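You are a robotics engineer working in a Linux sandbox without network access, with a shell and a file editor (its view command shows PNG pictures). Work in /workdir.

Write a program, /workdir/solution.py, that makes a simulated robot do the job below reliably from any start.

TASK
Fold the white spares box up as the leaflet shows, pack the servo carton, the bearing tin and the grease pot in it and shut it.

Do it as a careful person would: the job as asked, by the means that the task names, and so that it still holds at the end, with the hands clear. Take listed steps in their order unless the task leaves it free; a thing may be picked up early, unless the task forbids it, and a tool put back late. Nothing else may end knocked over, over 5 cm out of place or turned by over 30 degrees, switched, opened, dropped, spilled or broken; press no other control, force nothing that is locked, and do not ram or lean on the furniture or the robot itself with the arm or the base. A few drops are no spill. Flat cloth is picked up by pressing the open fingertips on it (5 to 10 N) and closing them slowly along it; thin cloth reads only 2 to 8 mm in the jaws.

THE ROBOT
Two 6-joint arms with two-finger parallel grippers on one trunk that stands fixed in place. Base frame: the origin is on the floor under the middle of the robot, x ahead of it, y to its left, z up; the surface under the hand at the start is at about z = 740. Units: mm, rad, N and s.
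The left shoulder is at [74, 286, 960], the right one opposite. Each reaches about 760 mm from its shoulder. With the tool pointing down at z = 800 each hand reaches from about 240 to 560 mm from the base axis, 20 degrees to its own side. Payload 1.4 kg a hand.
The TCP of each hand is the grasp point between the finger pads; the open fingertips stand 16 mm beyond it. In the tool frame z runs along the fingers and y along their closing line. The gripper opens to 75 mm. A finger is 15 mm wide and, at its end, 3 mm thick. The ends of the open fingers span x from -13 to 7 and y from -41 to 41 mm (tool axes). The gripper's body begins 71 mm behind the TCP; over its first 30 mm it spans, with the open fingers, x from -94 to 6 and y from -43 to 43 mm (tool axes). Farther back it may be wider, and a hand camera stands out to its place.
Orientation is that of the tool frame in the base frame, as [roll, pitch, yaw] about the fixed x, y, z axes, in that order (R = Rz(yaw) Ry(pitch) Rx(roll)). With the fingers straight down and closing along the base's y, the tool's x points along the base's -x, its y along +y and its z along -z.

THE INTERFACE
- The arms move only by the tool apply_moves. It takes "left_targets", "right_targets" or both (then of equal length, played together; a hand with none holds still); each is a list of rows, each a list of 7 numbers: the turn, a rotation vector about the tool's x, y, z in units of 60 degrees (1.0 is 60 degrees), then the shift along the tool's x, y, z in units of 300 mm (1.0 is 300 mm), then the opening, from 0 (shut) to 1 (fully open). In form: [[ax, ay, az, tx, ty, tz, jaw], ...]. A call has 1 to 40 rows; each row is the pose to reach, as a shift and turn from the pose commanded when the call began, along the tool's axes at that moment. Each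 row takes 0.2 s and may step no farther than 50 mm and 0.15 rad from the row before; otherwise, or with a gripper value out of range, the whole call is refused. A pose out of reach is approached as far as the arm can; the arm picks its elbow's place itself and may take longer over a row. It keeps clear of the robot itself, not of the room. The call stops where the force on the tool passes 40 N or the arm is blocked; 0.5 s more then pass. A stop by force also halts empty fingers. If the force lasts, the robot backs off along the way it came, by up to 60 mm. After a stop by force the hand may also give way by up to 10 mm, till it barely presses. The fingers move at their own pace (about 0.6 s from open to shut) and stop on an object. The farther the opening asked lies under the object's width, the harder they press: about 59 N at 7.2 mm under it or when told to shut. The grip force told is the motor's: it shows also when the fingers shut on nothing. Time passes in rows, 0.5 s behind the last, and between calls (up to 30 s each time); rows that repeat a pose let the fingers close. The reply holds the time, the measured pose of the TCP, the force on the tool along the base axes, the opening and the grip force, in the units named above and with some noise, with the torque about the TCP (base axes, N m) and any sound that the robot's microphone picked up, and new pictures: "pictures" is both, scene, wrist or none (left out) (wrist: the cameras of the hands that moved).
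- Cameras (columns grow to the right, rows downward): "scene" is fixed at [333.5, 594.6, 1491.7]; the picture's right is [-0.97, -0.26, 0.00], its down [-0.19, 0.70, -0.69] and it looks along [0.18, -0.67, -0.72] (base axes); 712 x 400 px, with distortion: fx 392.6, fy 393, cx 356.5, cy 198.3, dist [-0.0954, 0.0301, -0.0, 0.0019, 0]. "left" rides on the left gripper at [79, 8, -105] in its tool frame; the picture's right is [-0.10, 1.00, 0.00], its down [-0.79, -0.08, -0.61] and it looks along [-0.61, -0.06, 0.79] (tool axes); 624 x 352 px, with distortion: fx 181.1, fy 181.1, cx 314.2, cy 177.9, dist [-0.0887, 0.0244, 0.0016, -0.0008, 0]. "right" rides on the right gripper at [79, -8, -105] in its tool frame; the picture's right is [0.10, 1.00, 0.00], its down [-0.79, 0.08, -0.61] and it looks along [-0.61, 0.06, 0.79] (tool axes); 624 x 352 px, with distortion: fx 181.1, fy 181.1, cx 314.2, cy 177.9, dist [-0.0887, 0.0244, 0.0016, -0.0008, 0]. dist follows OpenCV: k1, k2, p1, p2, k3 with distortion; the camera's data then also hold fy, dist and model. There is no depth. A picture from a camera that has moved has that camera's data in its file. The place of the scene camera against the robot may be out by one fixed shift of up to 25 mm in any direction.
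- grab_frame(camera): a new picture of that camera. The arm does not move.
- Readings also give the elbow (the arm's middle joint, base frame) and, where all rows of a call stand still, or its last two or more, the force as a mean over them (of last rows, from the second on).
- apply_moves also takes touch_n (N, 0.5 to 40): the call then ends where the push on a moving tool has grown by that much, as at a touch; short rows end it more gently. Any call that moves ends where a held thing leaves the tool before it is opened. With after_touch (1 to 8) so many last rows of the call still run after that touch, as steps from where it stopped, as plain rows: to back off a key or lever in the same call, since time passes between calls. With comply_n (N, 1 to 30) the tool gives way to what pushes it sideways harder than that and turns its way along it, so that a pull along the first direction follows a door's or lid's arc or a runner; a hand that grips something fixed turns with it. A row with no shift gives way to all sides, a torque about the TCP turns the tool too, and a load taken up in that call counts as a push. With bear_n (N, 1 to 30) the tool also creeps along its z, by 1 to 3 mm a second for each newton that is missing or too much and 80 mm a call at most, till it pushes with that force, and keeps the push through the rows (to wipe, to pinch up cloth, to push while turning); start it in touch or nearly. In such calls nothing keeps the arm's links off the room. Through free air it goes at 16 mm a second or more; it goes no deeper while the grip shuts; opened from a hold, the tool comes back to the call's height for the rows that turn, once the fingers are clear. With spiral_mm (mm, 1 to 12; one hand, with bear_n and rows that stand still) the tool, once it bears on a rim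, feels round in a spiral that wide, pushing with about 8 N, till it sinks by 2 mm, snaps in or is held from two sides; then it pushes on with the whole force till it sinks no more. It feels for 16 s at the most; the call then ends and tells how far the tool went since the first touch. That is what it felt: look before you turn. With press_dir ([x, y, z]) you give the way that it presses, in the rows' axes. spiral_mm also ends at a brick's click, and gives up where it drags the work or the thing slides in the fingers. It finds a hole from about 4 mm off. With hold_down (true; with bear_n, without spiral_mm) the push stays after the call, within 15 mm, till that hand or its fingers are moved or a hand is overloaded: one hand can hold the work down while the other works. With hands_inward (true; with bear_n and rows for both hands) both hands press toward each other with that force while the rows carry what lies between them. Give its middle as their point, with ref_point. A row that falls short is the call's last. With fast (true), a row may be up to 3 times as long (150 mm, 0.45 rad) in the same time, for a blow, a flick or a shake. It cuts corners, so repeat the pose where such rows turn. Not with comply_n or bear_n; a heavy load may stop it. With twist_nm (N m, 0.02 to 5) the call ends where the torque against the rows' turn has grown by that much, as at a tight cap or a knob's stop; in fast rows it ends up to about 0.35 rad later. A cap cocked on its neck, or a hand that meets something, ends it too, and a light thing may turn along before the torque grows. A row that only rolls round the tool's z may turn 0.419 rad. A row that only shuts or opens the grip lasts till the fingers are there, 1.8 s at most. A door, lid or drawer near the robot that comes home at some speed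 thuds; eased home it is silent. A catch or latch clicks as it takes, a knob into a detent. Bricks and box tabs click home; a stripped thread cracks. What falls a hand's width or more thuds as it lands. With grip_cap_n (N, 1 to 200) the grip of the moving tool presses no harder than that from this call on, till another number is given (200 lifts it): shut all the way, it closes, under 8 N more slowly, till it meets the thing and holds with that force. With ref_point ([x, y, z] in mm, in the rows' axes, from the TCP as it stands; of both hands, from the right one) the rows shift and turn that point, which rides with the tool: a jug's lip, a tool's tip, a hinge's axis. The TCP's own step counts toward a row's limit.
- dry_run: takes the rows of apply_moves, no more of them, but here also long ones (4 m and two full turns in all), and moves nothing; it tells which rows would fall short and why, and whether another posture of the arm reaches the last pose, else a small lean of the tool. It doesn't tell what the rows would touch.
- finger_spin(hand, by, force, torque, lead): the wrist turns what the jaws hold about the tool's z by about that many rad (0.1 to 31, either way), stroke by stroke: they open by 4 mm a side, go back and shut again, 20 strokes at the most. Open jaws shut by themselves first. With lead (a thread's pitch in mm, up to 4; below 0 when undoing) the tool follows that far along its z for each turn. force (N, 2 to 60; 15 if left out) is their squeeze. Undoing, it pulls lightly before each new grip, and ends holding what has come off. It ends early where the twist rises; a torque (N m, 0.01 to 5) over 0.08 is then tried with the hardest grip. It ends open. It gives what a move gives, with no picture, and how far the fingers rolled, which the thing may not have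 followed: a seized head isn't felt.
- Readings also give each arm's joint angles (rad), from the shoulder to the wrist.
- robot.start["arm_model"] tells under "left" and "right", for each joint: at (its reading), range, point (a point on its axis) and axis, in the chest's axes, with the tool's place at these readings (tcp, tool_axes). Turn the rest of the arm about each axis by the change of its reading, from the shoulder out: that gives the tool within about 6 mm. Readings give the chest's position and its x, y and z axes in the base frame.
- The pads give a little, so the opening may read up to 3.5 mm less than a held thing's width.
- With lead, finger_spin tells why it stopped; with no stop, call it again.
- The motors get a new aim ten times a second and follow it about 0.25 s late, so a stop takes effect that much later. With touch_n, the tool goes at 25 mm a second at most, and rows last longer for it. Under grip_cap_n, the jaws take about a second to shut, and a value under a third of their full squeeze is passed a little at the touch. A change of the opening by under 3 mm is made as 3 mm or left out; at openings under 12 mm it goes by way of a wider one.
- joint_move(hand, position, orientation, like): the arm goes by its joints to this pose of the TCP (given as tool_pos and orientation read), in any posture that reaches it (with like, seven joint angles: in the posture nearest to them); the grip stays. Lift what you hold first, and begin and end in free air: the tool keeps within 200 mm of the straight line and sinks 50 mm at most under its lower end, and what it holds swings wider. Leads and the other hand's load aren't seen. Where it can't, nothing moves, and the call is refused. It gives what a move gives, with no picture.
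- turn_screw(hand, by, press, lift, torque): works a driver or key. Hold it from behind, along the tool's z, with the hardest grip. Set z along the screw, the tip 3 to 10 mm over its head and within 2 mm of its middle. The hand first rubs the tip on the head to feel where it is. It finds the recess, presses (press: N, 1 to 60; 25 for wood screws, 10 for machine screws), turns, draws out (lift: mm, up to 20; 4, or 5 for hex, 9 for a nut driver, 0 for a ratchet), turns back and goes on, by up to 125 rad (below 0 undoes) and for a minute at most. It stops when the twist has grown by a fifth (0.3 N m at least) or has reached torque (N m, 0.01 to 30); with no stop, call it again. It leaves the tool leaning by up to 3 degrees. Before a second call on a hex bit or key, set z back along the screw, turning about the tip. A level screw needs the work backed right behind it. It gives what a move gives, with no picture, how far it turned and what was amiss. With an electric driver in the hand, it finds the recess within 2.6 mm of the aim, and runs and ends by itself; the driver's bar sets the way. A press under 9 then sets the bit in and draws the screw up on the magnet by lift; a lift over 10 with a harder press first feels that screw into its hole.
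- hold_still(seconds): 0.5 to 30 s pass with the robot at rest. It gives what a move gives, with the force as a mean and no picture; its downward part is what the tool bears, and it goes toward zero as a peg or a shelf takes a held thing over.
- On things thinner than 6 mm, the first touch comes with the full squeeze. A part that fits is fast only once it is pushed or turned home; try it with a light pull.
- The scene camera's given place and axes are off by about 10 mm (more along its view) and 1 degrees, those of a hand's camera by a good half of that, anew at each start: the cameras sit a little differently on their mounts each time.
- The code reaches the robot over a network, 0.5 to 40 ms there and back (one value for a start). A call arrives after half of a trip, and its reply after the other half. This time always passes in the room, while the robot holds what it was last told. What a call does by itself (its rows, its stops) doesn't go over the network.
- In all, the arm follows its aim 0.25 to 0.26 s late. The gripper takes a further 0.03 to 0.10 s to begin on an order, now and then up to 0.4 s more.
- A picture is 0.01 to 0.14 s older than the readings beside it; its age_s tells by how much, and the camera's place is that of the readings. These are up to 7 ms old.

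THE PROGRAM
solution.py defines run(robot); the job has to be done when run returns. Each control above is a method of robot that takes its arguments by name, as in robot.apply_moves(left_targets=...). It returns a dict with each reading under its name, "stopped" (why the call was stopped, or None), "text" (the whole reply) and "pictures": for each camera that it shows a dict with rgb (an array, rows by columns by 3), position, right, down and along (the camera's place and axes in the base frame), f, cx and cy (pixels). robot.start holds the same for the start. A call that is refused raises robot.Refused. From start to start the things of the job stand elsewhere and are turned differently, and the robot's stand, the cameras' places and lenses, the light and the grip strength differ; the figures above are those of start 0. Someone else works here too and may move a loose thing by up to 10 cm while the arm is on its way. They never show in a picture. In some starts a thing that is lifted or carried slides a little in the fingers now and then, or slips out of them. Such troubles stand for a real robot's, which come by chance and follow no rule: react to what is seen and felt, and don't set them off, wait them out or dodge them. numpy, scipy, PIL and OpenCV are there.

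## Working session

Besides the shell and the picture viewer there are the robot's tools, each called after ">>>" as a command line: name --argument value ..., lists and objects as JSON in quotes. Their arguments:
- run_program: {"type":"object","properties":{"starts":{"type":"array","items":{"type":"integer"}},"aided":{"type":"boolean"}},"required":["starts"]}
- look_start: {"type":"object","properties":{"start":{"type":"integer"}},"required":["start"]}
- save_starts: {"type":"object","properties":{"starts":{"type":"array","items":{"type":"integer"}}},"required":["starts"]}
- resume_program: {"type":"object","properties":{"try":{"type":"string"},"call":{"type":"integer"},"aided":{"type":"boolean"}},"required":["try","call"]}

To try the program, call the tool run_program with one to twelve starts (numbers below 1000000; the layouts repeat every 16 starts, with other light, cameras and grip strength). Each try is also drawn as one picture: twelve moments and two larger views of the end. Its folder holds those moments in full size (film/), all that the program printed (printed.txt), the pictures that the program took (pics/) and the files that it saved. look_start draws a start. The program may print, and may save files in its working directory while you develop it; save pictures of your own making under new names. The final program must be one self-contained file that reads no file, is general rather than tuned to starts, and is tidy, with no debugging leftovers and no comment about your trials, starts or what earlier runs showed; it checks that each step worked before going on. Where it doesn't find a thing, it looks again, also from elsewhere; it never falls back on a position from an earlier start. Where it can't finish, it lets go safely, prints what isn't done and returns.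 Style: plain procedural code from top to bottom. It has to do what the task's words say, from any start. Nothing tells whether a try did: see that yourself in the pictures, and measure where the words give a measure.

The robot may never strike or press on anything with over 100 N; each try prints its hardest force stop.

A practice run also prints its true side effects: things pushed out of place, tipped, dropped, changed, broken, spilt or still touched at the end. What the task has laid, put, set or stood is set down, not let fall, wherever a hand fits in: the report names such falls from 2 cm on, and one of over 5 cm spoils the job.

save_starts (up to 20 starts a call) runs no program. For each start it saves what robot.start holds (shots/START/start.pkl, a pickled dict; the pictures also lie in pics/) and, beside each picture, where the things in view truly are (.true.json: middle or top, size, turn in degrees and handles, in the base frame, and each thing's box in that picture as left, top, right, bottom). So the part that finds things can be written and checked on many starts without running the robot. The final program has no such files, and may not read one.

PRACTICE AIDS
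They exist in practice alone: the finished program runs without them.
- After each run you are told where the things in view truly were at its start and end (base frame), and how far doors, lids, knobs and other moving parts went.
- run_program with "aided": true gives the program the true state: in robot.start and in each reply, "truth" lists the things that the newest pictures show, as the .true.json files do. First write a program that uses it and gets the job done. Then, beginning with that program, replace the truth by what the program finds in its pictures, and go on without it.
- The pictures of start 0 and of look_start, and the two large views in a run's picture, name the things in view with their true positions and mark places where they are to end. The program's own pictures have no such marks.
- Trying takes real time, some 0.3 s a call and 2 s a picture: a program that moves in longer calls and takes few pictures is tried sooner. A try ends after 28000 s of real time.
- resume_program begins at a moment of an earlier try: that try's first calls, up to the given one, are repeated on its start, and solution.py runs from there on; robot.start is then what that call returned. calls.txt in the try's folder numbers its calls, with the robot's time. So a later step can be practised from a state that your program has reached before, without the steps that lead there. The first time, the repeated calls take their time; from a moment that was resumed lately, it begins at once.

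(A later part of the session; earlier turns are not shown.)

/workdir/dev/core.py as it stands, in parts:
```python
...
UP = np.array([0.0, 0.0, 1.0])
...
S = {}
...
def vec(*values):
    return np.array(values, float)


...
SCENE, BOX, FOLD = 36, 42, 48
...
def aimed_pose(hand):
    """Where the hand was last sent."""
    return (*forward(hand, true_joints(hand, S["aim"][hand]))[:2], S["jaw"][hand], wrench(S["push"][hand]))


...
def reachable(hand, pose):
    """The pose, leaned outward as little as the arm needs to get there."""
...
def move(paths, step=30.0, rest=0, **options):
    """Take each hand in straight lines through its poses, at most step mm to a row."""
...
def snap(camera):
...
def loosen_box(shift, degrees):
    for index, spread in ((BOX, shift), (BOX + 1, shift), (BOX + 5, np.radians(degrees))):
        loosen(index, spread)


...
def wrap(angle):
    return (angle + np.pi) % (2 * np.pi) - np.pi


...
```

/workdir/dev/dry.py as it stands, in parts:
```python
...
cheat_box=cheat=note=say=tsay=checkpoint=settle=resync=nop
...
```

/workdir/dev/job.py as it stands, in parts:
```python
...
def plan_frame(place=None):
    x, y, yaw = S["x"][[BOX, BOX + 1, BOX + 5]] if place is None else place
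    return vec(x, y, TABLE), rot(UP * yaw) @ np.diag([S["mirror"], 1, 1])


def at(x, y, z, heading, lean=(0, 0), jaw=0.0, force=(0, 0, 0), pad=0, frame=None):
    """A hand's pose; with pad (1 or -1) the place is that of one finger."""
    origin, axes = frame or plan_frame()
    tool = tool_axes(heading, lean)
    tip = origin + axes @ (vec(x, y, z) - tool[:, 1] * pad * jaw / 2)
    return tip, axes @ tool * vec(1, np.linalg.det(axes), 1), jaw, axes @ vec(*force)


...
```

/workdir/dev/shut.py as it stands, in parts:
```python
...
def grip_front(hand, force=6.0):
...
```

```bash
cd /workdir && cat dev/lid.py dev/nip.py dev/shut.py
```

```text
def tilted(frame, degrees):
    """A frame tipped forward over the front wall's foot."""
    origin, axes = frame
    turn, foot = about("x", degrees), vec(0, -75.6, 0)
    return origin + axes @ (foot - turn @ foot), axes @ turn


def lid_place(x=385.0):
    return vec(x, -105 * S["mirror"], np.radians(0 if S["mirror"] > 0 else 180))


def press_ears():
    """Bend the back ears right round to their walls, so that they stay clear of the back crease."""
    hand, other = S["lid hand"], S["front hand"]
    S["tag"] = "press"
    travel({other: [at(0, -70.6, 80, 0, (0, 0), 45)]})
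    move({other: [at(0, -70.6, 20, 0, (0, 0), 45)]})
    move({other: [at(0, -70.6, 20, 0, (0, 0), 5)]}, rest=4)
    move({other: [at(0, -70.6, 20, 0, (0, 0), 5, -10 * UP)]})
    for side in (-1, 1):
        def pose(degrees, force=0.0, z=30):
            c, s = np.cos(np.radians(degrees)), np.sin(np.radians(degrees))
            return reachable(hand, at((91.5 - 43 * s) * side, 70.7 + 43 * c, z, -90, (6 * side, -33), 0, (-force * side * c, -force * s, 0)))

        travel({hand: [raised(hand, pose(40), 85)]})
        move({hand: [pose(40), pose(70, 0.3), pose(100, 1), pose(125, 1.6), pose(150, 2.2), pose(168, 3.5)]}, step=10, rest=3)
        tsay("  pressed %s" % np.round(in_box(hand_pose(hand)[0])), None)
        move({hand: [pose(150), pose(120), pose(95), pose(70), pose(65, z=85)]}, step=15)
        tsay("  back", None)
        expect(panel("back ear", side), 92, 5)
    travel({hand: [ready(hand)]})
    checkpoint("pressed")
    raise_back()


def raise_back():
    hand, other = S["lid hand"], S["front hand"]
    S["tag"] = "back"
    start, goal = S["x"][[BOX, BOX + 1, BOX + 5]], lid_place()
    change = np.r_[goal[:2] - start[:2], wrap(goal[2] - start[2])]

    def grip(z, jaw, share=0.0, tilt=0.0):
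        return at(0, -70.6, z, 0, (0, 0), jaw, frame=tilted(plan_frame(start + share * change), tilt))

    tsay("pinched %s %s" % (S["reply"][other + "_opening"], S["reply"][other + "_grip_force"]), None)
    move({other: [grip(22, 5, f) for f in (0, 0.5, 1)]}, step=15)
    S["x"][[BOX, BOX + 1, BOX + 5]] = start + change
    loosen_box(8, 3)
    tsay("moved %s" % look(hand), None)
    say(S["x"][[BOX, BOX + 1, BOX + 5]] * vec(1, 1, 57.3))

    def pose(y, z, lean, forward=0.0, up=0.0):
        return reachable(hand, at(0, y, z, 0, (0, -lean), 0, (0, -forward, up)))

    travel({hand: [pose(345, 90, 45)]})
    move({other: [grip(22, 5, 1, 10)], hand: [pose(335, 10, 45)]}, step=10)
    tsay("tilted", None)
    move({hand: [pose(272, 8, 45)]}, step=15)
    move({other: [(*grip(20, 5, 1)[:3], -4 * UP)], hand: [pose(266, 22, 45, 0, 0.6)]}, step=10)
    tsay("under", None)
    for a in (30, 45, 60, 75, 90, 103):
        c, s = np.cos(np.radians(a)), np.sin(np.radians(a))
        move({hand: [pose(74 + 190 * c + 3 * s, 190 * s - max(45 - a, 0) * 0.7, 45, 1.4 * s, 1.4 * c)]}, step=20, rest=1)
        tsay("  %d %s" % (a, np.round(in_box(hand_pose(hand)[0]))), None)
    snap("scene")
    checkpoint("upright")
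    move({hand: [pose(74 + 190 * np.cos(np.radians(a)), 190 * np.sin(np.radians(a)), 45) for a in (85, 70, 55, 42)]}, step=20)
    tsay("let go", None)
    move({hand: [pose(275, 165, 45), pose(265, 225, 35)]})
    checkpoint("raised")
    flatten()


def flatten():
    hand, other = S["lid hand"], S["front hand"]

    def pose(a, force=0.0, lever=120):
        c, s = np.cos(np.radians(a)), np.sin(np.radians(a))
        return reachable(hand, at(0, 74 + lever * c, 3 + lever * s, 0, (0, -10), 0, (0, force * s, -force * c)))

    move({hand: [raised(hand, pose(62), 200), pose(62)]})
    for a, f in ((45, 0.5), (30, 1), (15, 2), (0, 4)):
        move({hand: [pose(a, f)]}, step=12, rest=1)
        tsay("  %d %s" % (a, np.round(in_box(hand_pose(hand)[0]))), None)
    S["robot"].hold_still(seconds=3)
    move({hand: [pose(15, 1), pose(30), pose(45), pose(62), raised(hand, pose(62), 200)]}, step=12)
    tsay("flattened once", None)
    S["reply"] = S["robot"].hold_still(seconds=10)
    tsay("later")
    move({other: [(*aimed_pose(other)[:2], 45, np.zeros(3))]}, rest=3)
    lift_off(other, height=85)
    tsay("free")
    checkpoint("flat")


def nip(hand, crease, way, length, heading, lean=(0, 0), degrees=36, press=26.0, grip=15.0):
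    """Raise a flat panel: one finger presses behind its crease, the other grips its cut edge and tips it up."""
    way, (origin, axes) = vec(*way, 0), plan_frame()
    spin = np.cross(axes @ way, UP)

    def pose(inner, tilt, width, jaw, z=CARD, down=0.0, lift=0.0):
        c, s = np.cos(np.radians(tilt)), np.sin(np.radians(tilt))
        tip, tool, _, _ = at(*(vec(*crease, z + s * width / 2) + way * (inner + c * width / 2)), heading, lean)
        return tip, rot(spin * np.radians(tilt)) @ tool, jaw, np.r_[-UP * down, spin * c * width / 2 * (down + 2 * lift)]

    def state():
        tip, tool = hand_pose(hand)
        along = tool[:, 1] * np.sign(tool[:, 1] @ axes @ way)
        width = S["reply"][hand + "_opening"]
        return (in_box(tip - along * width / 2) - vec(*crease, 0)) @ way, np.degrees(np.arcsin(along[2])), width

    def show(label):
        tsay("  %s %s g%.0f F%s" % (label, np.round(state(), 1), S["reply"][hand + "_grip_force"], np.round(S["reply"][hand + "_force"] @ axes)), None)

    inner = length + 8 - JAW
    travel({hand: [raised(hand, pose(inner, -2, JAW, JAW), 70)]})
    move({hand: [pose(inner, -2, JAW, JAW, 12), pose(inner, -2, JAW, JAW, 3), pose(inner, -2.3, JAW, JAW, 3, 16, -6)]})
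    move({hand: [pose(inner, -2.3, JAW - 8, 0, 3, 16, -6)]}, rest=4, grip_cap_n=6)
    move({hand: [pose(inner, -2.3, JAW - 8, 0, 3, press, -6)]})
    move({hand: [pose(inner, -2.3, JAW - 8, 0, 3, press, -6)]}, rest=1, grip_cap_n=grip)
    show("shut")
    inner, _, width = state()
    path = []
    for angle in np.radians(np.linspace(0, degrees, 4)[1:]):
        out, up = length * np.cos(angle) + width - length, length * np.sin(angle) - CARD
        path.append(pose(inner, np.degrees(np.arctan2(up, out)), np.hypot(up, out), 0, 3, press, 5))
    move({hand: path}, step=6)
    held = S["reply"][hand + "_opening"] > width - 9
    show("up %s" % held)
    move({hand: [(*aimed_pose(hand)[:2], JAW, np.zeros(3))]}, grip_cap_n=200)
    lift_off(hand, height=70)
    return held


def bend_over(hand, other, name, crease, way, length, heading, lean, moment, end):
    """Get under a panel's raised edge and bend it to an angle from which it springs back to about upright."""
    way, lever, angle = vec(*way, 0), length - 15, fold(name)
    first = length * np.sin(np.radians(angle)) - 3

    def pose(out, z, inward=0.0, up=0.0):
        return reachable(hand, at(*(vec(*crease, z) + way * out), heading, lean, 0, UP * up - way * inward))

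    def finger():
        place = in_box(hand_pose(hand)[0]) - vec(*crease, 0)
        return place @ way, place[2]

    def spot(degrees):
        c, s = np.cos(np.radians(degrees)), np.sin(np.radians(degrees))
        if degrees < 90:
            return off + length * c, max(length * s - np.interp(degrees, (72, 90), (first, 15)), 3)
        return off + lever * c, lever * s + 1.5 - 1.5 * c

    def push(degrees, effort):
        c, s = np.cos(np.radians(degrees)), np.sin(np.radians(degrees))
        reach, along = np.interp(degrees, (75, 95), (length, lever)), np.interp(degrees, (35, 70), (2.5, 0.7))
        return effort / reach * vec(s, c) + along * vec(c, -s)

    def go(goal):
        move({hand: [goal], other: [brace(other, -0.5 * goal[3])]}, step=8, rest=1)

    edge = length * np.cos(np.radians(angle))
    travel({hand: [pose(edge + 14, 70)]})
    move({hand: [pose(edge + 14, 3), pose(edge, 3, 2.5)]}, step=10, rest=1)
    off = np.clip(finger()[0] - edge, -3, 7)
    tsay("  touch %s off %.1f" % (np.round(finger()), off), None)
    effort, aim, lift = 0.45 * moment, angle, 0.0
    for _ in range(20):
        aim = min(max(angle + 18, aim), end)
        go(pose(*spot(aim), *push((angle + aim) / 2, effort) + vec(0, lift)))
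        out, z = finger()
        angle = np.degrees(max(np.arccos(np.clip((out - off) / length, -1, 1)) * (out > off), np.arctan2(z - 1.5, out - off) % (2 * np.pi)))
        tsay("  aim %.0f m%.0f l%.1f got %.0f %s F%s" % (aim, effort, lift, angle, np.round([out - off, z]), np.round(S["reply"][hand + "_force"] @ plan_frame()[1])), None)
        if angle > end - 6 or np.hypot(out - off, z) > length + 4:
            break
        if 30 < angle < 70:
            first = np.clip(length * np.sin(np.radians(angle)) - z, 9, 16)
        effort = np.clip(effort + 1.6 * (aim - angle - 4), 0.3 * moment, 1.5 * moment)
        lift = np.clip(lift + 0.2 * (spot(aim)[1] - z), -3, 4) if angle < 60 else lift / 2
    go(pose(*spot(min(angle, end))))
    back = [pose(*spot(a)) for a in (130, 90) if a < angle]
    move({hand: back + [pose(spot(min(angle, 60))[0] + 8, spot(min(angle, 90))[1]), pose(edge + 8 if angle < 90 else off + 28, 75)]}, step=10)
    tsay("  off", None)


def fold_lid_panels(only=None):
    L, F = S["lid hand"], S["front hand"]
    for tag, crease, way, length, heading, lean, spot in (
            (panel("wing", 1), (87.2, 210), (1, 0), 41.3, -90, (-8, -25), (-18, 185, 90, (15, 30))),
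            (panel("wing", -1), (-87.2, 210), (-1, 0), 41.3, -90, (8, -25), (22, 185, 45, (0, 33))),
            ("flap", (0, 262.6), (0, 1), 43.4, 0, (0, -10), (0, 175, 0, (5, 28)))):
        if only and tag != only:
            continue
        S["tag"] = tag
        for press, grip in ((25, 15),) * 3:
            if fold(tag) > 19:
                break
            try:
                nip(L, crease, way, length, heading, (0, -10) if way[0] else (0, 0), 44, press, grip)
            except Trouble as e:
                say("TROUBLE", str(e)[:60])
                move({L: [(*aimed_pose(L)[:2], JAW, np.zeros(3))]}, rest=3, grip_cap_n=200)
                lift_off(L)
            travel({L: [reachable(L, at(0, 300, 110, 0, (0, -10), JAW))]})
            snap("scene"), snap(L), cheat_box()
            if fold(tag) > 19:
                break
        hold(F, *spot)
        bend_over(L, F, tag, crease, way, length, heading, lean, 215 if way[0] else 275, 170)
        travel({L: [reachable(L, at(0, 300, 110, 0, (0, -10), JAW))]})
        lift_off(F, height=90)
        travel({F: [ready(F)]})
        snap("scene"), snap(L), snap(F), cheat_box()
        tsay(tag, None)
        checkpoint(tag)


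def lid_panels():
    park(S["lid hand"])
    travel({S["front hand"]: [ready(S["front hand"])]})
    snap("scene"), cheat_box()
    fold_lid_panels()


def nips():
    L, F = S["lid hand"], S["front hand"]
    for tag, hand, crease, way, length, heading, lean in [
            ("side+", L, (91.5, 0), (1, 0), 50.5, -90, (0, -10)), ("side-", F, (-91.5, 0), (-1, 0), 50.5, 90, (0, 15)), ("top", F, (-10, -125), (0, -1), 55.5, 0, (0, 0)), ("wing+", L, (87.2, 210), (1, 0), 41.3, -90, (0, 0)), ("flap", L, (30, 262.6), (0, 1), 43.4, 0, (0, 0))]:
        S["tag"] = tag
        for _ in range(2):
            try:
                ok = nip(hand, crease, way, length, heading, lean)
            except Trouble as e:
                say("TROUBLE", e)
                move({hand: [(*aimed_pose(hand)[:2], JAW, np.zeros(3))]}, rest=3, grip_cap_n=200)
                lift_off(hand)
                ok = False
            travel({hand: [ready(hand)]})
            loosen_box(4, 2)
            snap("scene")
            cheat()
            look(hand)
            if ok: break
        park(hand)
        tsay(tag)


def near_wing():
    fold_lid_panels("wing-")


def way2(degrees):
    return vec(np.cos(np.radians(degrees)), np.sin(np.radians(degrees)))


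def grip_front(hand, force=6.0):
    def pose(z, jaw, down=0.0):
        return reachable(hand, at(0, -70.6, z, 0, (0, 0), jaw, (0, 0, -down)))

    travel({hand: [pose(80, 45)]})
    move({hand: [pose(20, 45)]})
    move({hand: [pose(20, 5)]}, rest=4)
    move({hand: [pose(20, 5, force)]})


def let_go(hand, height=85):
    move({hand: [(*aimed_pose(hand)[:2], 30, np.zeros(3))]}, rest=2)
    lift_off(hand, height=height)


def shut():
    hand, other = S["lid hand"], S["front hand"]
    S["tag"] = "shut"
    grip_front(other)

    def pose(y, z, forward=0.0, up=0.0, lean=45):
        return reachable(hand, at(0, y, z, 0, (0, -lean), 0, (0, -forward, up)))

    travel({hand: [pose(300, 80)]})
    move({hand: [pose(295, 6), pose(250, 6)]}, step=15)
    tsay("under", None)
    for a in (20, 40, 60, 80, 100):
        c, s = way2(a)
        move({hand: [pose(74 + 160 * c + 3 * s, 160 * s - max(45 - a, 0) * 0.7, 1.4 * s, 1.4 * c)]}, step=20, rest=1)
        tsay("  %d %s" % (a, np.round(in_box(hand_pose(hand)[0]))), None)
    move({hand: [pose(*(vec(74, 0) + 160 * way2(a))) for a in (85, 70, 55, 42)] + [pose(245, 135)]}, step=20)
    snap(hand), snap("scene"), cheat()
    tsay("let go", None)
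    checkpoint("half")
    shut2()


def shut2():
    hand, other = S["lid hand"], S["front hand"]

    def cradle(total, back=None, share=1.0, out=0.0, width=26, elevation=None, down=0.0):
        back = min(total, 91) if back is None else back
        elevation = np.clip(total - 45, 42, 112) if elevation is None else elevation
        corner = vec(74.1, 1.5) + 51 * way2(back) + 137.5 * way2(total) + 2 * way2(total - 45)
        q, p = width * way2(total - elevation)
        y, z = corner + (q * way2(total + 90) - p * way2(total)) / 2 + out * way2(elevation)
        force = (np.interp(total, (50, 90, 105, 118), (0.3, 1.6, 2.2, 0)) * way2(total + 90) - np.interp(total, (100, 118), (1.5, 0)) * way2(total)
                 + np.interp(total, (105, 118, 140, 180), (0, 4.5, 3, 2.2)) * vec(-0.1, -1))
        return reachable(hand, at(0, y, z, 0, (0, elevation - 90), width, (0, *(share * force - vec(0, down)))))

    def go(label, *poses):
        move({hand: list(poses)}, step=12, rest=1)
        tsay("  %s miss %s" % (label, np.round(in_box(hand_pose(hand)[0]) - in_box(aimed_pose(hand)[0]))), None)

    start = fold("back") + fold("lid")
    move({hand: [cradle(start - 3, fold("back"), 0, 35, 40)]})
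    go("in", cradle(start - 3, fold("back"), 0, 0, 40), cradle(start + 8, fold("back") + 8))
    for t in (75, 95, 112):
        go(t, cradle(t))
    snap(other), snap("scene")
    let_go(other, 25)
    move({other: [reachable(other, at(0, -80, 70, 0, (0, 5), 30)), reachable(other, at(0, -190, 75, 0, (0, 35), JAW))]})
    tsay("alone", None)
    checkpoint("cradled")
    for t, b in ((125, 91), (138, 90), (148, 89), (156, 87), (163, 85), (169, 85), (175, 87)):
        go(t, cradle(t, b))
        if t in (148, 163):
            snap(other)
    snap(other)
    go("level", cradle(179, 90, elevation=92))
    go("press", cradle(181, 91, elevation=90, down=10))
    snap(other)
    checkpoint("pressed")
    lift_off(hand, height=130)
    tsay("free")
    S["reply"] = S["robot"].hold_still(seconds=5)
    snap(other)
    tsay("later")
```

```bash
cd /workdir && cat dev/dbg.py dev/dry.py dev/x5.py dev/x8.py dev/x9.py mk.sh rs.py o.sh
```

```text
# ---- development only
import pickle, copy, time
np.set_printoptions(suppress=True)
LOG=[]
def note(kind,reply,shot=None,*more):
    e={'kind':kind,'wall':time.time(),'tag':S.get('tag'),'more':more,'x':S['x'].copy(),'aim':dict(S['aim']),'sent':dict(S['sent']),'drift':dict(S['drift'])}
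    if reply is not None: e['reply']={k:v for k,v in reply.items() if k not in('pictures','text')}; e['text']=[l for l in reply.get('text','').split('\n') if not l.startswith(('left_','right_','chest','clock')) and 'joints allow' not in l]
    if reply is not None and 'truth' in reply: S['truth']=reply['truth']
    if reply is not None:
        for k,v in reply.items():
            if 'sound' in k or 'heard' in k or 'micro' in k or (k=='stopped' and v): say('!!',k,str(v)[:70])
    if kind=='snap': e['shot']={k:v for k,v in shot.items() if k!='smooth'}; e['cov']=S['cov'].astype(np.float64)
    if kind=='fit' and 'x' in shot: e['x']=shot['x']
    LOG.append(e)
OUT=[]
def say(*a):
    OUT.append(' '.join(str(np.round(v,1)) if isinstance(v,(np.ndarray,float)) else str(v) for v in a))
def dump():
    pickle.dump({'ck':CK,'log':LOG,'model':S['model'],'mount':S['mount'],'S':{k:v for k,v in S.items() if k not in('robot','reply')}},open('log.pkl','wb'))
    open('out.txt','w').write('\n'.join(OUT)+'\n')
NAMES={'left side':'side-','right side':'side+','left front ear':'front ear-','right front ear':'front ear+','left back ear':'back ear-','right back ear':'back ear+','front wall':'front','wall top':'top','inner wall':'inner','back wall':'back','lid':'lid','lid flap':'flap','left lid wing':'wing-','right lid wing':'wing+'}
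def tangles(tr=None):
    return {NAMES[t['name'][17:]]:t['now'] for t in (tr or S.get('truth',[])) if 'now' in t and t['name'][17:] in NAMES}
def tbox(tr=None):
    for t in (tr or S.get('truth',[])):
        if t['name']=='white spares box': return t['centre'],t['yaw'],t['tilt']
def tsay(label,cam='scene'):
    if cam: snap(cam)
    b=tbox(); now={k:round(v) for k,v in tangles().items()}
    if b: now['box']='%d,%d,%d,%d,%d'%(b[0][0],b[0][1],b[0][2]-741,b[1],b[2])
    ch={k:v for k,v in now.items() if (v!=SEEN.get(k) if k=='box' else abs(v-SEEN.get(k,0))>1)}; SEEN.update(ch)
    say(label,'|',' '.join('%s=%s'%(k.replace(' ear','E').replace('front','F').replace('back','B') if 'ear' in k else k,v) for k,v in sorted(ch.items())))
SEEN={}
def cheat():
    for k,v in tangles().items(): expect(k,v,0.5)
CK={}
class Counted:
    def __init__(s,r,n): s.r=r; s.n=n; s.Refused=r.Refused; s.start=r.start
    def __getattr__(s,k):
        f=getattr(s.r,k)
        def g(**kw):
            s.n+=1
            return f(**kw)
        return g
def checkpoint(name):
    CK[name]=(S['robot'].n,copy.deepcopy({k:({a:b for a,b in v.items() if a!='pictures'} if k=='reply' else v) for k,v in S.items() if k!='robot'}))
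    say('CK',name,S['robot'].n)
def run(robot):
    try:
        if 'RESUME' in globals():
            import base64
            n,st=pickle.loads(base64.b64decode(RESUME)); S.update(st); S['robot']=Counted(robot,n)
            globals()[ENTRY]()
        else: job(Counted(robot,0))
    except Exception as e:
        import traceback; say('EXC',repr(e),[(f.name,f.lineno) for f in traceback.extract_tb(e.__traceback__)])
        try: S['tag']='exc'; tsay('at exc')
        except Exception: pass
    checkpoint('end'); dump()
def cheat_box():
    cheat(); b=tbox()
    if b:
        p=vec(60,0,0)+about('z',2)@(vec(*b[0][:2],0)-vec(60,0,0))+vec(2,4,0); yaw=b[1]+2
        if 0: say('   est',S['x'][[BOX,BOX+1,BOX+5]]*vec(1,1,57.3),'true',np.array([p[0],p[1],yaw]))
        loosen_box(3,1); S['x'][[BOX,BOX+1]]=p[:2]; S['x'][BOX+5]+=wrap(np.radians(yaw)-S['x'][BOX+5])
# offline clearance check: dry.py 'code' [x y yaw mirror]
import sys,pickle,collections
import numpy as np
np.set_printoptions(precision=1,suppress=True,linewidth=170)
src=''.join(open('/workdir/dev/%s.py'%n).read() for n in ('core','job','lid','nip','shut'))
exec(src); NCORE=open('/workdir/dev/core.py').read().count('\n')
st=pickle.load(open('/workdir/shots/8/start.pkl','rb'))
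class R: start=st
begin(R)
nop=lambda *a,**k:None
cheat_box=cheat=note=say=tsay=checkpoint=settle=resync=nop
look=lambda *a:100
class DD(dict):
    def __missing__(s,k): return 67.0 if 'opening' in k or 'grip' in k else np.zeros(3)
S['reply']=DD(); S['robot'].hold_still=nop
def tangles(): return {}
def read_joints(h,r=None): return S['aim'][h]
def hand_pose(h): return aimed_pose(h)[:2]
NM=['tip','finger','fback','body','cyl','cam','stick','j5','wrist','fore']; RAD=np.array([4,12,14,18,31,17,7,49,53,40.])
def spheres(h,q,jaw):
    tip,Rm,ax,P=forward(h,q); out=[]
    T=lambda *v:tip+Rm@vec(*v)
    for s in(-1,1):
        out+=[(0,T(0,s*(jaw/2+1),-4)),(1,T(-10,s*(jaw/2+2),-35)),(2,T(-8,s*(jaw/2+8),-70)),(2,T(-45,s*(jaw/2+8),-68)),(2,T(-80,s*(jaw/2+8),-80))]
        out+=[(3,T(x,s*25,-105)) for x in(-12,-44,-76)]
    out+=[(4,T(-44,0,-z)) for z in(125,155,185)]
    out+=[(5,T(86,8*SIDE[h],-131))]+[(6,T(-44+130*f,8*SIDE[h]*f,-165+34*f)) for f in(.4,.6,.8)]
    out+=[(7,P[4]),(8,P[3]),(8,(P[3]+P[4])/2)]
    e=P[2]; u=unit(P[3]-e); n=np.cross(u,ax[2])
    out+=[(9,P[3]+(e-P[3])*f+n*60*f*.8) for f in(.15,.3,.45,.6)]
    return np.array([k for k,_ in out]),np.array([p for _,p in out])
def plate(frames,name,p):
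    o,A=frames[name]; l=(p-o)@A; ol=PANELS[name][3].astype(np.float32)
    d=np.array([max(0,-cv2.pointPolygonTest(ol,(float(a),float(b)),True)) for a,b in l[:,:2]])
    return np.hypot(d,l[:,2])-1.5
REP=collections.OrderedDict(); ROWS=collections.Counter()
def rec(k,v,w):
    d=REP.setdefault(S.get('tag'),{})
    if k not in d or v<d[k][0]:
        f=sys._getframe(2); ch=[]
        while f and f.f_code.co_name!='<module>':
            if f.f_code.co_name not in('play','move','travel','go'): ch.append('%s:%d'%(f.f_code.co_name,f.f_lineno-NCORE))
            f=f.f_back
        d[k]=(v,w+('@'+'<'.join(ch[:2]) if k!='far' and v<15 else ''))
def play(tracks,**o):
    fr=panel_frames(S['x']); n=max(map(len,tracks.values())); ROWS[S.get('tag')]+=n+2.5
    for i in range(n):
        for h,t in tracks.items(): S['aim'][h],S['jaw'][h],S['push'][h]=t[i]
        sp={h:spheres(h,S['aim'][h],S['jaw'][h]) for h in HANDS}
        (k,p),(k2,p2)=sp['left'],sp['right']; d=np.linalg.norm(p[:,None]-p2,axis=2)-RAD[k][:,None]-RAD[k2]
        a,b=np.unravel_index(d.argmin(),d.shape); rec('arms',d.min(),NM[k[a]]+'/'+NM[k2[b]])
        def led(h):
            q=S['aim'][h]; return q+wind_up(h,q,S['push'][h])*1.07
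        (k,p),(k2,p2)=[spheres(h,led(h),S['jaw'][h]) for h in HANDS]; d=np.linalg.norm(p[:,None]-p2,axis=2)-RAD[k][:,None]-RAD[k2]
        a,b=np.unravel_index(d.argmin(),d.shape); rec('arms',d.min(),'C:'+NM[k[a]]+'/'+NM[k2[b]])
        for h,kk,pp in (('left',k,p),('right',k2,p2)):
            q=led(h); lo,hi=S['model'][h]['range'].T; m=np.minimum(q-lo,hi-q)+.05; rec('joint',100*m.min(),'C:%s%d'%(h[0],m.argmin()+1))
            d=np.hypot(np.maximum(pp[:,0]-160,0),np.maximum(pp[:,2]-875,0))-RAD[kk]; d[kk==9]=999; rec('beam',d.min(),'C:'+h[0]+NM[kk[d.argmin()]])
        for h in tracks:
            k,p=sp[h]; q=S['aim'][h]; lo,hi=S['model'][h]['range'].T; m=np.minimum(q-lo,hi-q); rec('joint',100*m.min(),'%s%d'%(h[0],m.argmin()+1))
            d=np.hypot(np.maximum(p[:,0]-160,0),np.maximum(p[:,2]-875,0))-RAD[k]; d[k==9]=999; rec('beam',d.min(),h[0]+NM[k[d.argmin()]])
            d=p[:,0]+RAD[k]-.3*(p[:,2]-740); rec('far',-d.max(),h[0]+NM[k[d.argmax()]])
            d=(p[:,2]-740-RAD[k]); d[k==0]=99; rec('table',d.min(),h[0]+NM[k[d.argmin()]])
            for name in PANELS:
                if abs(fr[name][1][2,2])<.999 or fr[name][0][2]>745:
                    d=plate(fr,name,p)-RAD[k]
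                    if d.min()<6: rec(h[0]+':'+name,d.min(),NM[k[d.argmin()]])
def report():
    for t,d in REP.items(): print('%-11s %3.0fs'%(t,ROWS[t]*.2),' '.join('%s=%d(%s)'%(k,v,w) for k,(v,w) in d.items() if v<{'arms':40,'joint':25,'beam':40,'table':8}.get(k,99)))
if __name__=='__main__':
    x,y,yaw,m=[float(v) for v in sys.argv[2:6]] if len(sys.argv)>2 else (380,30,20,1)
    S['mirror']=m=int(m); S['lid hand'],S['front hand']=HANDS[::m]
    S['x'][[BOX,BOX+1,BOX+5]]=x,y*m,np.radians(yaw if m>0 else 180-yaw)
    for h in HANDS: p=parked(h); S['aim'][h]=joints_for(h,p,home_joints(h,p[0]))
    snap=nop
    def setf(**k):
        for n,v in k.items():
            for c in CREASES:
                if c.rstrip('+-')==n.replace('_',' '): expect(c,v,1)
    try: exec(sys.argv[1])
    except Trouble as e:
        import traceback; print('TROUBLE',e,[(f.name,f.lineno-src.count('\n',0,src.index("# ------------------------------------------------------------ the job's"))+2) for f in traceback.extract_tb(e.__traceback__)][2:])
    report()
def job(robot):
    begin(robot); S['tag']='find'; find_blank(); say('scene',S['x'][BOX:BOX+6])
    for h in HANDS: survey(h,VIEWS[:2])
    checkpoint('seen'); S['tag']='drag'
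    drag_blank(work_place())
    for h in HANDS: survey(h,VIEWS)
    checkpoint('placed')
    folds()
def probe():
    hand, other = S["front hand"], S["lid hand"]
    def pose(wall, bend, forward, down, lean, jaw=None, off=0):
        a, b, c = np.radians([wall, wall + 0.55 * bend, wall + bend])
        y, z = (vec(-74.1, 1.5) + 50.9 * vec(-np.cos(a), np.sin(a)) + 7 * vec(-np.cos(b), np.sin(b))
                + 38 * vec(-np.cos(c), np.sin(c)) - (1.5 + off) * vec(np.sin(c), np.cos(c)))
        jaw = min(JAW, (y + 77) / np.cos(np.radians(lean))) if jaw is None else jaw
        return reachable(hand, at(-6, y, z, 0, (0, lean), jaw, (0, forward, -down), 1))
    def go(p, **o):
        move({hand: [p]}, step=6, rest=3, **o)
        tip, tool = hand_pose(hand)
        tsay("  %s F%s j%.1f g%.0f" % (np.round(in_box(tip)), np.round(S["reply"][hand + "_force"] @ plan_frame()[1]), S["reply"][hand + "_opening"], S["reply"][hand + "_grip_force"]), None)
    steer(hand, [pose(80, 90, -2.5, 5.5, 20, 75), pose(81, 105, -2, 6, 20, 72)], 3.5)
    steer(hand, [pose(84, 122, -2, 6, 15, 56), pose(87, 137, -2, 4.5, 10, 42), pose(89, 150, -1, 2.5, 5)], 4, tries=1)
    for jaw in (21, 17.5, 14, 10.5):
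        go(at(-6, -76 + jaw / 2, 17, 0, (0, 0), jaw, (0, 0, -2)))
    snap(other)
    for down in (8, 15, 22):
        go(at(-6, -71, 17, 0, (0, 0), 10.5, (0, 0, -down)))
    snap(other)
    for jaw in (14, 17.5, 25):
        go(at(-6, -76 + jaw / 2, 14, 0, (0, 0), jaw, (0, 0, -3)))
    snap(other)
def probe2():
    hand, other = S["front hand"], S["lid hand"]
    def go(p, **o):
        move({hand: [p]}, step=6, rest=3)
        tip, tool = hand_pose(hand)
        tsay("  %s F%s j%.1f g%.0f" % (np.round(in_box(tip)), np.round(S["reply"][hand + "_force"] @ plan_frame()[1]), S["reply"][hand + "_opening"], S["reply"][hand + "_grip_force"]), None)
    for jaw, down in ((9.5, 0), (9.5, 10), (9.5, 20), (13, 10), (25, 0)):
        go(at(-6, -73, 9, 0, (0, 0), jaw, (0, 0, -down)))
    snap(other)
    checkpoint("squeezed")
    go(at(-6, -73, 70, 0, (0, 0), 25))
    go(at(-6, -71, 70, 0, (0, 0), 0))
    for down in (5, 15, 22): go(at(-6, -71, 56, 0, (0, 0), 0, (0, 0, -down)))
    lift_off(hand, height=80)
    inspect(other)
    snap("scene")
    tsay("rolled", None)
    checkpoint("rolled")
#!/bin/bash
cd /workdir; cat "$@" > solution.py
#!/usr/bin/env python3
# rs.py RUN[_startN] CKNAME ENTRY : append the checkpoint to solution.py; prints try and call for resume_program
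import sys,glob,pickle,base64,os
d=[x for x in sorted(glob.glob('/workdir/runs/*')) if os.path.basename(x).lstrip('0')==sys.argv[1] or os.path.basename(x).lstrip('0').split('_')[0]==sys.argv[1]][0]
ck=pickle.load(open(d+'/log.pkl','rb'))['ck'][sys.argv[2]]
open('/workdir/solution.py','a').write('\nRESUME=%r\nENTRY=%r\n'%(base64.b64encode(pickle.dumps(ck)),sys.argv[3]))
print('try',os.path.basename(d),'call',ck[0])
#!/bin/bash
cd /workdir; for d in $(ls -d runs/* | tail -${1:-1}); do echo "== $d"; tail -n ${2:-200} $d/out.txt; done
```

```bash
cd /workdir && python - <<'E'
import re
s=open('dev/shut.py').read()
s=s.replace('''    grip_front(other)

    def pose(y, z, forward''','''    grip_front(other)
    slide_box(other, vec(375, 20 * S["mirror"], np.radians(0 if S["mirror"] > 0 else 180)))
    snap("scene"), cheat_box()

    def pose(y, z, forward''')
s=s.replace('''def shut():''','''def slide_box(hand, goal):
    start = S["x"][[BOX, BOX + 1, BOX + 5]]
    change = np.r_[goal[:2] - start[:2], wrap(goal[2] - start[2])]
    move({hand: [reachable(hand, at(0, -70.6, 21, 0, (0, 0), 5, frame=plan_frame(start + f * change))) for f in (0, 0.5, 1)]}, step=15)
    S["x"][[BOX, BOX + 1, BOX + 5]] = start + change
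    loosen_box(8, 3)
    move({hand: [(*aimed_pose(hand)[:3], -6 * UP)]})


def shut():''')
open('dev/shut.py','w').write(s)
E
python dev/dry.py 'setf(side=90,front_ear=90,back_ear=92,front=90,top=83,inner=96,back=7,wing=93,flap=93)
def cheat(): setf(back=47)
shut()' 384 -108 -2 1
```

```text
shut         47s arms=18(fback/wrist) joint=4(l4@shut2:713<shut:682) far=-467(lj5) r:front=-10(finger@grip_front:644<shut:664) r:top=-11(finger@grip_front:644<shut:664) r:inner=-11(finger@grip_front:643<shut:664) l:lid=-3(tip@shut:676) l:flap=-10(finger@shut:676) l:top=-2(tip@shut2:718<shut:682) l:inner=-2(tip@shut2:718<shut:682) l:front=2(tip@shut2:718<shut:682)
```

```bash
cd /workdir && ./mk.sh dev/core.py dev/job.py dev/lid.py dev/nip.py dev/shut.py dev/x5.py dev/dbg.py && ./rs.py 39 end shut
```

```text
try 039_start0 call 405
```

>>> resume_program --try "039_start0" --call 405 --aided true

```text
start 0: the program ran to its end; ended at 707 s after 45 calls; force stops 0; side effects: spares box roll is still touched; spares box lid is still touched; picture: runs/040_start0/film.png
truly, at the start (base frame, mm): white spares box middle [419.0, -33.0, 741.0], turned 28.0 degrees; servo carton middle [520.0, -328.0, 750.0], turned 93.0 degrees; white spares box inside top [418.0, -31.0, 743.0], turned 28.0 degrees; bearing tin middle [435.0, -281.0, 749.0], turned -64.0 degrees; grease pot middle [580.0, -243.0, 750.0], turned -107.0 degrees; white spares box left back ear middle [269.0, -1.0, 741.0], turned to 0.0 degrees (shut 90.0, open 0.0); white spares box left lid wing middle [231.0, 90.0, 741.0], turned to 0.0 degrees (shut 90.0, open 0.0); white spares box back wall middle [372.0, 55.0, 741.0], turned to -0.0 degrees (shut 90.0, open 0.0); white spares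 box lid middle [326.0, 138.0, 741.0], turned to -0.0 degrees (shut 90.0, open 0.0); white spares box left front ear middle [364.0, -177.0, 741.0], turned to -0.0 degrees (shut 90.0, open 0.0); white spares box left side middle [316.0, -89.0, 741.0], turned to 0.0 degrees (shut 90.0, open 0.0); white spares box lid flap middle [284.0, 217.0, 741.0], turned to 0.0 degrees (shut 90.0, open 0.0); white spares box right lid wing middle [418.0, 191.0, 741.0], turned to 0.0 degrees (shut 90.0, open 0.0); white spares box right back ear middle [475.0, 110.0, 741.0], turned to 0.0 degrees (shut 90.0, open 0.0); white spares box wall top middle [480.0, -146.0, 741.0], turned to -0.0 degrees (shut 90.0, open 0.0); white spares box inner wall middle [494.0, -171.0, 741.0], turned to -0.0 degrees (shut 90.0, open 0.0)
truly, at the end (base frame, mm): white spares box middle [371.0, -140.0, 753.0], turned -4.0 degrees; servo carton middle [520.0, -328.0, 750.0], turned 93.0 degrees; white spares box inside top [371.0, -139.0, 755.0], turned -4.0 degrees; bearing tin middle [435.0, -281.0, 749.0], turned -64.0 degrees; grease pot middle [580.0, -243.0, 750.0], turned -107.0 degrees; white spares box lid middle [375.0, -76.0, 884.0], turned to 15.8 degrees (shut 90.0, open 0.0); white spares box wall top middle [365.0, -218.0, 793.0], turned to 81.6 degrees (shut 90.0, open 0.0); white spares box inner wall middle [366.0, -211.0, 769.0], turned to 97.5 degrees (shut 90.0, open 0.0); white spares box front wall middle [366.0, -217.0, 767.0], turned to 89.5 degrees (shut 90.0, open 0.0); white spares box left front ear middle [303.0, -210.0, 768.0], turned to 89.6 degrees (shut 90.0, open 0.0); white spares box lid flap middle [373.0, -110.0, 946.0], turned to 93.3 degrees (shut 90.0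, open 0.0); white spares box back wall middle [376.0, -65.0, 791.0], turned to 76.1 degrees (shut 90.0, open 0.0); white spares box right lid wing middle [459.0, -101.0, 883.0], turned to 94.1 degrees (shut 90.0, open 0.0); white spares box left lid wing middle [288.0, -90.0, 883.0], turned to 92.9 degrees (shut 90.0, open 0.0); white spares box right back ear middle [438.0, -80.0, 790.0], turned to 92.5 degrees (shut 90.0, open 0.0); white spares box left side middle [279.0, -138.0, 779.0], turned to 88.9 degrees (shut 90.0, open 0.0)
truly, parts that move: white spares box left back ear turns from 90 (shut) to 0 (open) degrees: 0 at the start, 0 to 91.6 on the way, 91.4 at the end; white spares box left lid wing turns from 90 (shut) to 0 (open) degrees: 0 at the start, 0 to 172 on the way, 92.9 at the end; white spares box back wall turns from 90 (shut) to 0 (open) degrees: -0 at the start, -0 to 90.6 on the way, 76.1 at the end; white spares box lid turns from 90 (shut) to 0 (open) degrees: -0 at the start, -0 to 29.5 on the way, 15.8 at the end; white spares box left front ear turns from 90 (shut) to 0 (open) degrees: -0 at the start, -0 to 89.9 on the way, 89.6 at the end; white spares box left side turns from 90 (shut) to 0 (open) degrees: 0 at the start, 0 to 88.9 on the way, 88.9 at the end; white spares box lid flap turns from 90 (shut) to 0 (open) degrees: 0 at the start, 0 to 93.5 on the way, 93.3 at the end; white spares box right lid wing turns from 90 (shut) to 0 (open) degrees: 0 at the start, 0 to 94.2 on the way, 94.1 at the end
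```

```bash
cd /workdir && ./o.sh
```

```text
== runs/040_start0
under | box=381,1,1,-3,0 flap=94 front=90 FE+=90 FE-=90 inner=98 side+=89 side-=89 top=83 wing+=94 wing-=93
  20 [  2. 225.  40.] | box=380,-1,0,-3,0 lid=4
  40 [ -0. 196. 103.] | lid=6
  60 [ -1. 153. 139.] | lid=8
  80 [ -0. 103. 155.] | lid=10
  100 [ -1.  49. 156.] | lid=14
let go | BE-=92 lid=4
CK half 422
  in miss [-3. -5. -0.] | 
  75 miss [ 0. -0. -7.] | lid=8
  95 miss [ 2. -1. -5.] | back=90 lid=14
  112 miss [-0.  5. -8.] | box=380,0,0,-3,0 lid=30
alone | box=373,-132,1,-3,0 lid=13
CK cradled 432
  125 miss [ -2.   6. -13.] | back=63 box=371,-146,0,-3,0 lid=15
  138 miss [ 1.  2. -8.] | back=74 box=371,-146,1,-3,0 lid=19
  148 miss [-1.  2. -3.] | back=80 BE+=92 box=371,-146,0,-3,0
  156 miss [-2.  3. -8.] | back=87 box=371,-146,1,-3,0
  163 miss [ 1. -1. -4.] | back=90 box=371,-146,0,-3,0
  169 miss [-2.  3. -6.] | lid=21
  175 miss [-3.  4. -4.] | lid=25
  level miss [ -4.   7. -12.] | box=372,-146,0,-4,0 lid=18
  press miss [ -4.  15. -32.] | box=370,-146,0,-3,0 lid=20
CK pressed 445
free | back=76 box=371,-140,12,-4,9 lid=16
later | 
CK end 450
```

View /workdir/runs/040_start0/film.png

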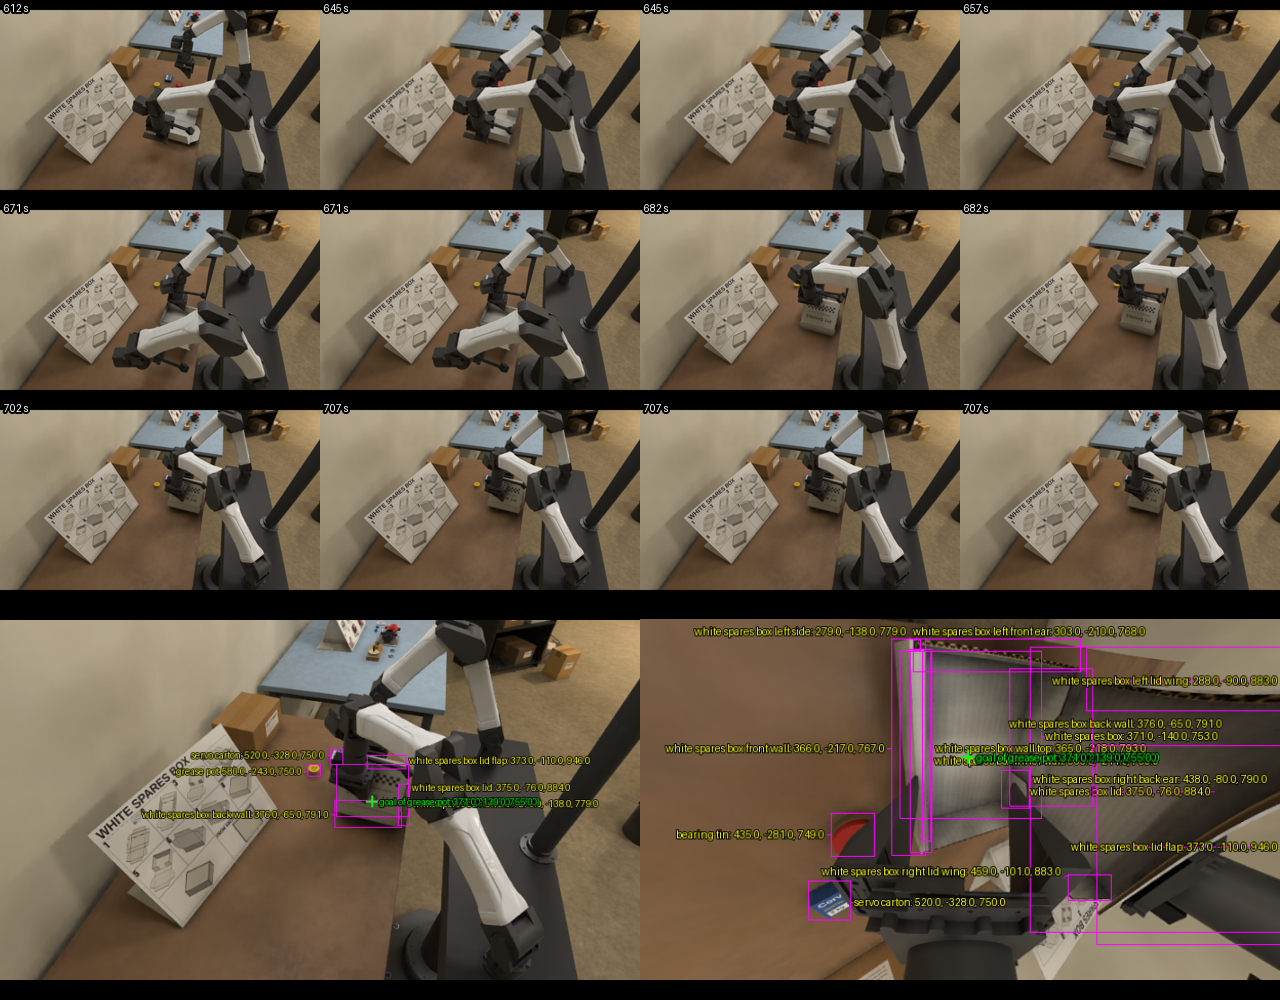

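```bash
cd /workdir && cat dev/view.py | head -60; cat dev/mv.py; ls runs/040_start0 runs/040_start0/pics | head -40; tail -32 runs/040_start0/calls.txt | cut -c1-170
```

```text
import sys,pickle,glob,os
sys.path.insert(0,'/workdir/dev')
import numpy as np,cv2
import core
from core import *
np.set_printoptions(precision=1,suppress=True,linewidth=170)
core.note=lambda *a:None
def load(n=None):
    ds=sorted(glob.glob('/workdir/runs/*'),key=lambda d:int(os.path.basename(d).split('_')[0]))
    d=ds[-1] if n is None else [x for x in ds if str(n) in (os.path.basename(x).lstrip('0'),os.path.basename(x).lstrip('0').split('_')[0])][0]
    D=pickle.load(open(d+'/log.pkl','rb')); S.update(D['S']); return D['log']
def shots(L):
    out=[]
    for i,e in enumerate(L):
        if e['kind']=='snap':
            s=dict(e['shot']); s['smooth']=cv2.GaussianBlur(s['rgb'].astype(np.float32),(0,0),.7); s['i']=i; s['tag']=e['tag']; s['x0']=e['x']; s['cov0']=e['cov']; s['truth']=e['reply'].get('truth')
            s['x1']=L[i+1]['x'] if i+1<len(L) and L[i+1]['kind']=='fit' else None
            s['more']=L[i+1]['more'] if s['x1'] is not None else None
            out.append(s)
    return out
def draw(s,x=None,z=1,crop=None,gamma=.75):
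    im=(255*(s['rgb']/255.)**gamma).astype(np.uint8)
    im=cv2.resize(im,None,fx=z,fy=z,interpolation=cv2.INTER_CUBIC)
    if x is not None:
        v=silhouette(s,x)
        if len(v['points']):
            o,f=find_edges(s,v,np.full(len(v['points']),2.5))
            for p,g in zip(v['pixels'],f&(np.abs(o)<1)): cv2.circle(im,tuple(np.round(((p+.5)*z-.5)*16).astype(int)),14,(0,255,0) if g else (255,0,0),-1,shift=4)
    if crop is not None: im=im[int(crop[1]*z):int(crop[3]*z),int(crop[0]*z):int(crop[2]*z)].copy()
    if s['camera']!='scene': im=im[::-1,::-1].copy()
    cv2.putText(im,'%s %s'%(s.get('k',''),s['tag'] or ''),(4,14),0,.45,(255,255,0),1)
    return im
def sheet(ims,cols,name='a'):
    h=max(i.shape[0] for i in ims); w=max(i.shape[1] for i in ims); rows=-(-len(ims)//cols)
    W=np.zeros((rows*h,cols*w,3),np.uint8)
    for k,i in enumerate(ims): W[k//cols*h:k//cols*h+i.shape[0],k%cols*w:k%cols*w+i.shape[1]]=i
    cv2.imwrite('/workdir/pics/%s.png'%name,W[...,::-1])
def boxcrop(s,w=200,h=170):
    c=project(s,camera_pose('scene',s,s['x0']),box_frame(s['x0'])[0]+[0,0,40]); u=int(np.clip(c[0]-w/2,0,712-w)); v=int(np.clip(c[1]-h/2,0,400-h)); return (u,v,u+w,v+h)
if __name__=='__main__':
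    # view.py run sel [o] : sel = python slice or comma list of shot numbers; o = overlay
    L=load(None if sys.argv[1]=='-' else sys.argv[1]); SS=shots(L)
    for k,s in enumerate(SS): s['k']=k
    if len(sys.argv)==2:
        print(' | '.join('%d %s %s %s'%(s['k'],s['camera'][0],s['tag'],s['more'] or '') for s in SS)); sys.exit()
    sel=[s for part in sys.argv[2].split(',') for s in (eval('SS[%s]'%part) if ':' in part else [SS[int(part)]])]
    opt=sys.argv[3] if len(sys.argv)>3 else ''
    if 's' in opt: sel=[s for s in sel if s['camera']=='scene']
    if 'w' in opt: sel=[s for s in sel if s['camera']!='scene']
    big=2 if 'b' in opt else 1
    ims=[]
    for s in sel:
        x=(s['x1'] if s['x1'] is not None else s['x0']) if 'o' in opt else None
        if s['camera']=='scene': ims.append(draw(s,x,1.6*big,boxcrop(s,200 if 's' in opt else 290,170 if 's' in opt else 165)))
        else: ims.append(draw(s,x,.75*big))
    sheet(ims,max(1,(4 if 's' in opt else 3)//big+(big==2 and 's' not in opt)))
# mv.py RUN first last : per move: each hand's place in the box frame, aim, force, sent-read gap
import sys
from view import *
exec(open('/workdir/dev/job.py').read())
exec(open('/workdir/dev/dbg.py').read().split('def run(')[0].replace('def note','def _note'))
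L=load(None if sys.argv[1]=='-' else sys.argv[1]); M=[e for e in L if e['kind']=='move']
for i,e in list(enumerate(M))[int(sys.argv[2]):int(sys.argv[3]) if len(sys.argv)>3 else None]:
    S['x']=e['x']; r=S['reply']=e['reply']; A=plan_frame()[1]; o='%d %s t%.0f'%(i,e['tag'],r['clock'])
    for h in HANDS:
        if h+'_tool_pos' not in r: continue
        q=read_joints(h); t,T=forward(h,true_joints(h,q))[:2]; a=forward(h,true_joints(h,e['aim'][h]))[0]
        o+=' | %s %s aim%s F%s gap%.0f j%.0f'%(h[0],np.round(in_box(t)).astype(int),np.round(in_box(a)).astype(int),np.round(r[h+'_force']@A).astype(int),np.linalg.norm(e['sent'][h][0]-read_pose(h,r)[0]),r[h+'_opening'])
    print(o,{k:round(v) for k,v in tangles(r.get('truth')).items() if abs(v)>1.5} if 'a' in sys.argv[4:] else '',r.get('sound',''),r['stopped'] or '')
runs/040_start0:
calls.txt
film
film.png
log.pkl
out.txt
pics
printed.txt
solution.py

runs/040_start0/pics:
470_right.json
470_right.png
477_scene.json
477_scene.png
486_left.json
486_left.png
487_scene.json
487_scene.png
493_right.json
493_right.png
494_scene.json
494_scene.png
501_right.json
501_right.png
504_right.json
504_right.png
507_right.json
507_right.png
510_right.json
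510_right.png
512_scene.json
512_scene.png
514_right.json
514_right.png
515_scene.json
515_scene.png
419 668.0 s apply_moves
420 671.3 s apply_moves
421 671.3 s grab_frame
422 671.4 s grab_frame
423 672.8 s apply_moves
424 674.7 s apply_moves
425 679.0 s apply_moves
426 680.8 s apply_moves
427 682.4 s apply_moves
428 682.4 s grab_frame
429 682.5 s grab_frame
430 683.8 s apply_moves
431 684.8 s apply_moves
432 686.8 s apply_moves
433 688.2 s apply_moves
434 689.6 s apply_moves
435 690.9 s apply_moves
436 690.9 s grab_frame
437 692.2 s apply_moves
438 693.6 s apply_moves
439 693.7 s grab_frame
440 695.0 s apply_moves
441 696.4 s apply_moves
442 696.4 s grab_frame
443 697.8 s apply_moves
444 699.4 s apply_moves
445 699.5 s grab_frame
446 701.5 s apply_moves
447 701.5 s grab_frame
448 707.1 s hold_still
449 707.1 s grab_frame
450 707.2 s grab_frame
```

```bash
cd /workdir/dev && python mv.py 40 16 23 a; python view.py 40 ; python view.py 40 2:8
```

```text
16 shut t679 | l [  0 112 174] aim[  0 112 181] F[-1  1 -2] gap11 j26 | r [ -8 -70  18] aim[ -7 -66  21] F[-1 -1  6] gap15 j9 {'inner': 98, 'front': 90, 'top': 83, 'flap': 93, 'front ear-': 90, 'lid': 8, 'side-': 89, 'wing+': 94, 'wing-': 93, 'side+': 89, 'back ear-': 92}  
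17 shut t681 | l [  2  53 176] aim[  0  54 181] F[-2  1  1] gap3 j26 | r [ -8 -70  18] aim[ -7 -66  21] F[ 0 -2  6] gap15 j9 {'inner': 98, 'front': 90, 'top': 83, 'flap': 93, 'front ear-': 90, 'lid': 14, 'wing+': 94, 'side-': 89, 'wing-': 93, 'side+': 89, 'back': 90}  
18 shut t682 | l [ -1  23 161] aim[  0  17 170] F[-2  2  0] gap7 j26 | r [ -8 -70  18] aim[ -7 -66  21] F[-1 -2  7] gap15 j9 {'inner': 98, 'front': 90, 'top': 83, 'flap': 93, 'front ear-': 90, 'lid': 30, 'wing+': 94, 'side-': 89, 'wing-': 93, 'side+': 89, 'back': 91}  
19 shut t684 | l [ -1  23 161] aim[  0  17 170] F[-2  1  0] gap7 j26 | r [ -7 -68  19] aim[ -7 -66  21] F[-1 -1  0] gap3 j30 {'inner': 98, 'front': 90, 'top': 82, 'flap': 93, 'front ear-': 90, 'lid': 27, 'side-': 89, 'wing+': 94, 'wing-': 93, 'side+': 89, 'back': 90}  
20 shut t685 | l [ -1  23 161] aim[  0  17 170] F[-2  2  0] gap7 j26 | r [ -8 -68  21] aim[ -7 -66  25] F[ 1  0 -2] gap12 j30 {'inner': 98, 'front': 90, 'top': 82, 'flap': 93, 'front ear-': 90, 'lid': 26, 'side-': 89, 'wing+': 94, 'wing-': 93, 'side+': 89, 'back': 90}  
21 shut t687 | l [ -1  23 161] aim[  0  17 170] F[-2  1 -1] gap7 j26 | r [  -3 -191   75] aim[   0 -190   75] F[-2  1  0] gap5 j74 {'top': 82, 'flap': 93, 'inner': 98, 'front': 90, 'lid': 13, 'front ear-': 90, 'wing+': 94, 'wing-': 93, 'side-': 89, 'side+': 89, 'back ear-': 91}  
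22 shut t688 | l [ -2  -2 141] aim[  0  -8 154] F[-2  2  0] gap4 j26 | r [  -3 -191   75] aim[   0 -190   75] F[1 0 1] gap5 j74 {'top': 82, 'flap': 93, 'lid': 15, 'inner': 98, 'front': 90, 'front ear-': 90, 'wing+': 94, 'wing-': 93, 'side-': 89, 'side+': 89, 'back': 63}  
0 s shut  | 1 l shut  | 2 s shut  | 3 r shut  | 4 s shut  | 5 r shut  | 6 r shut  | 7 r shut  | 8 r shut  | 9 s shut  | 10 r shut  | 11 s shut 
```

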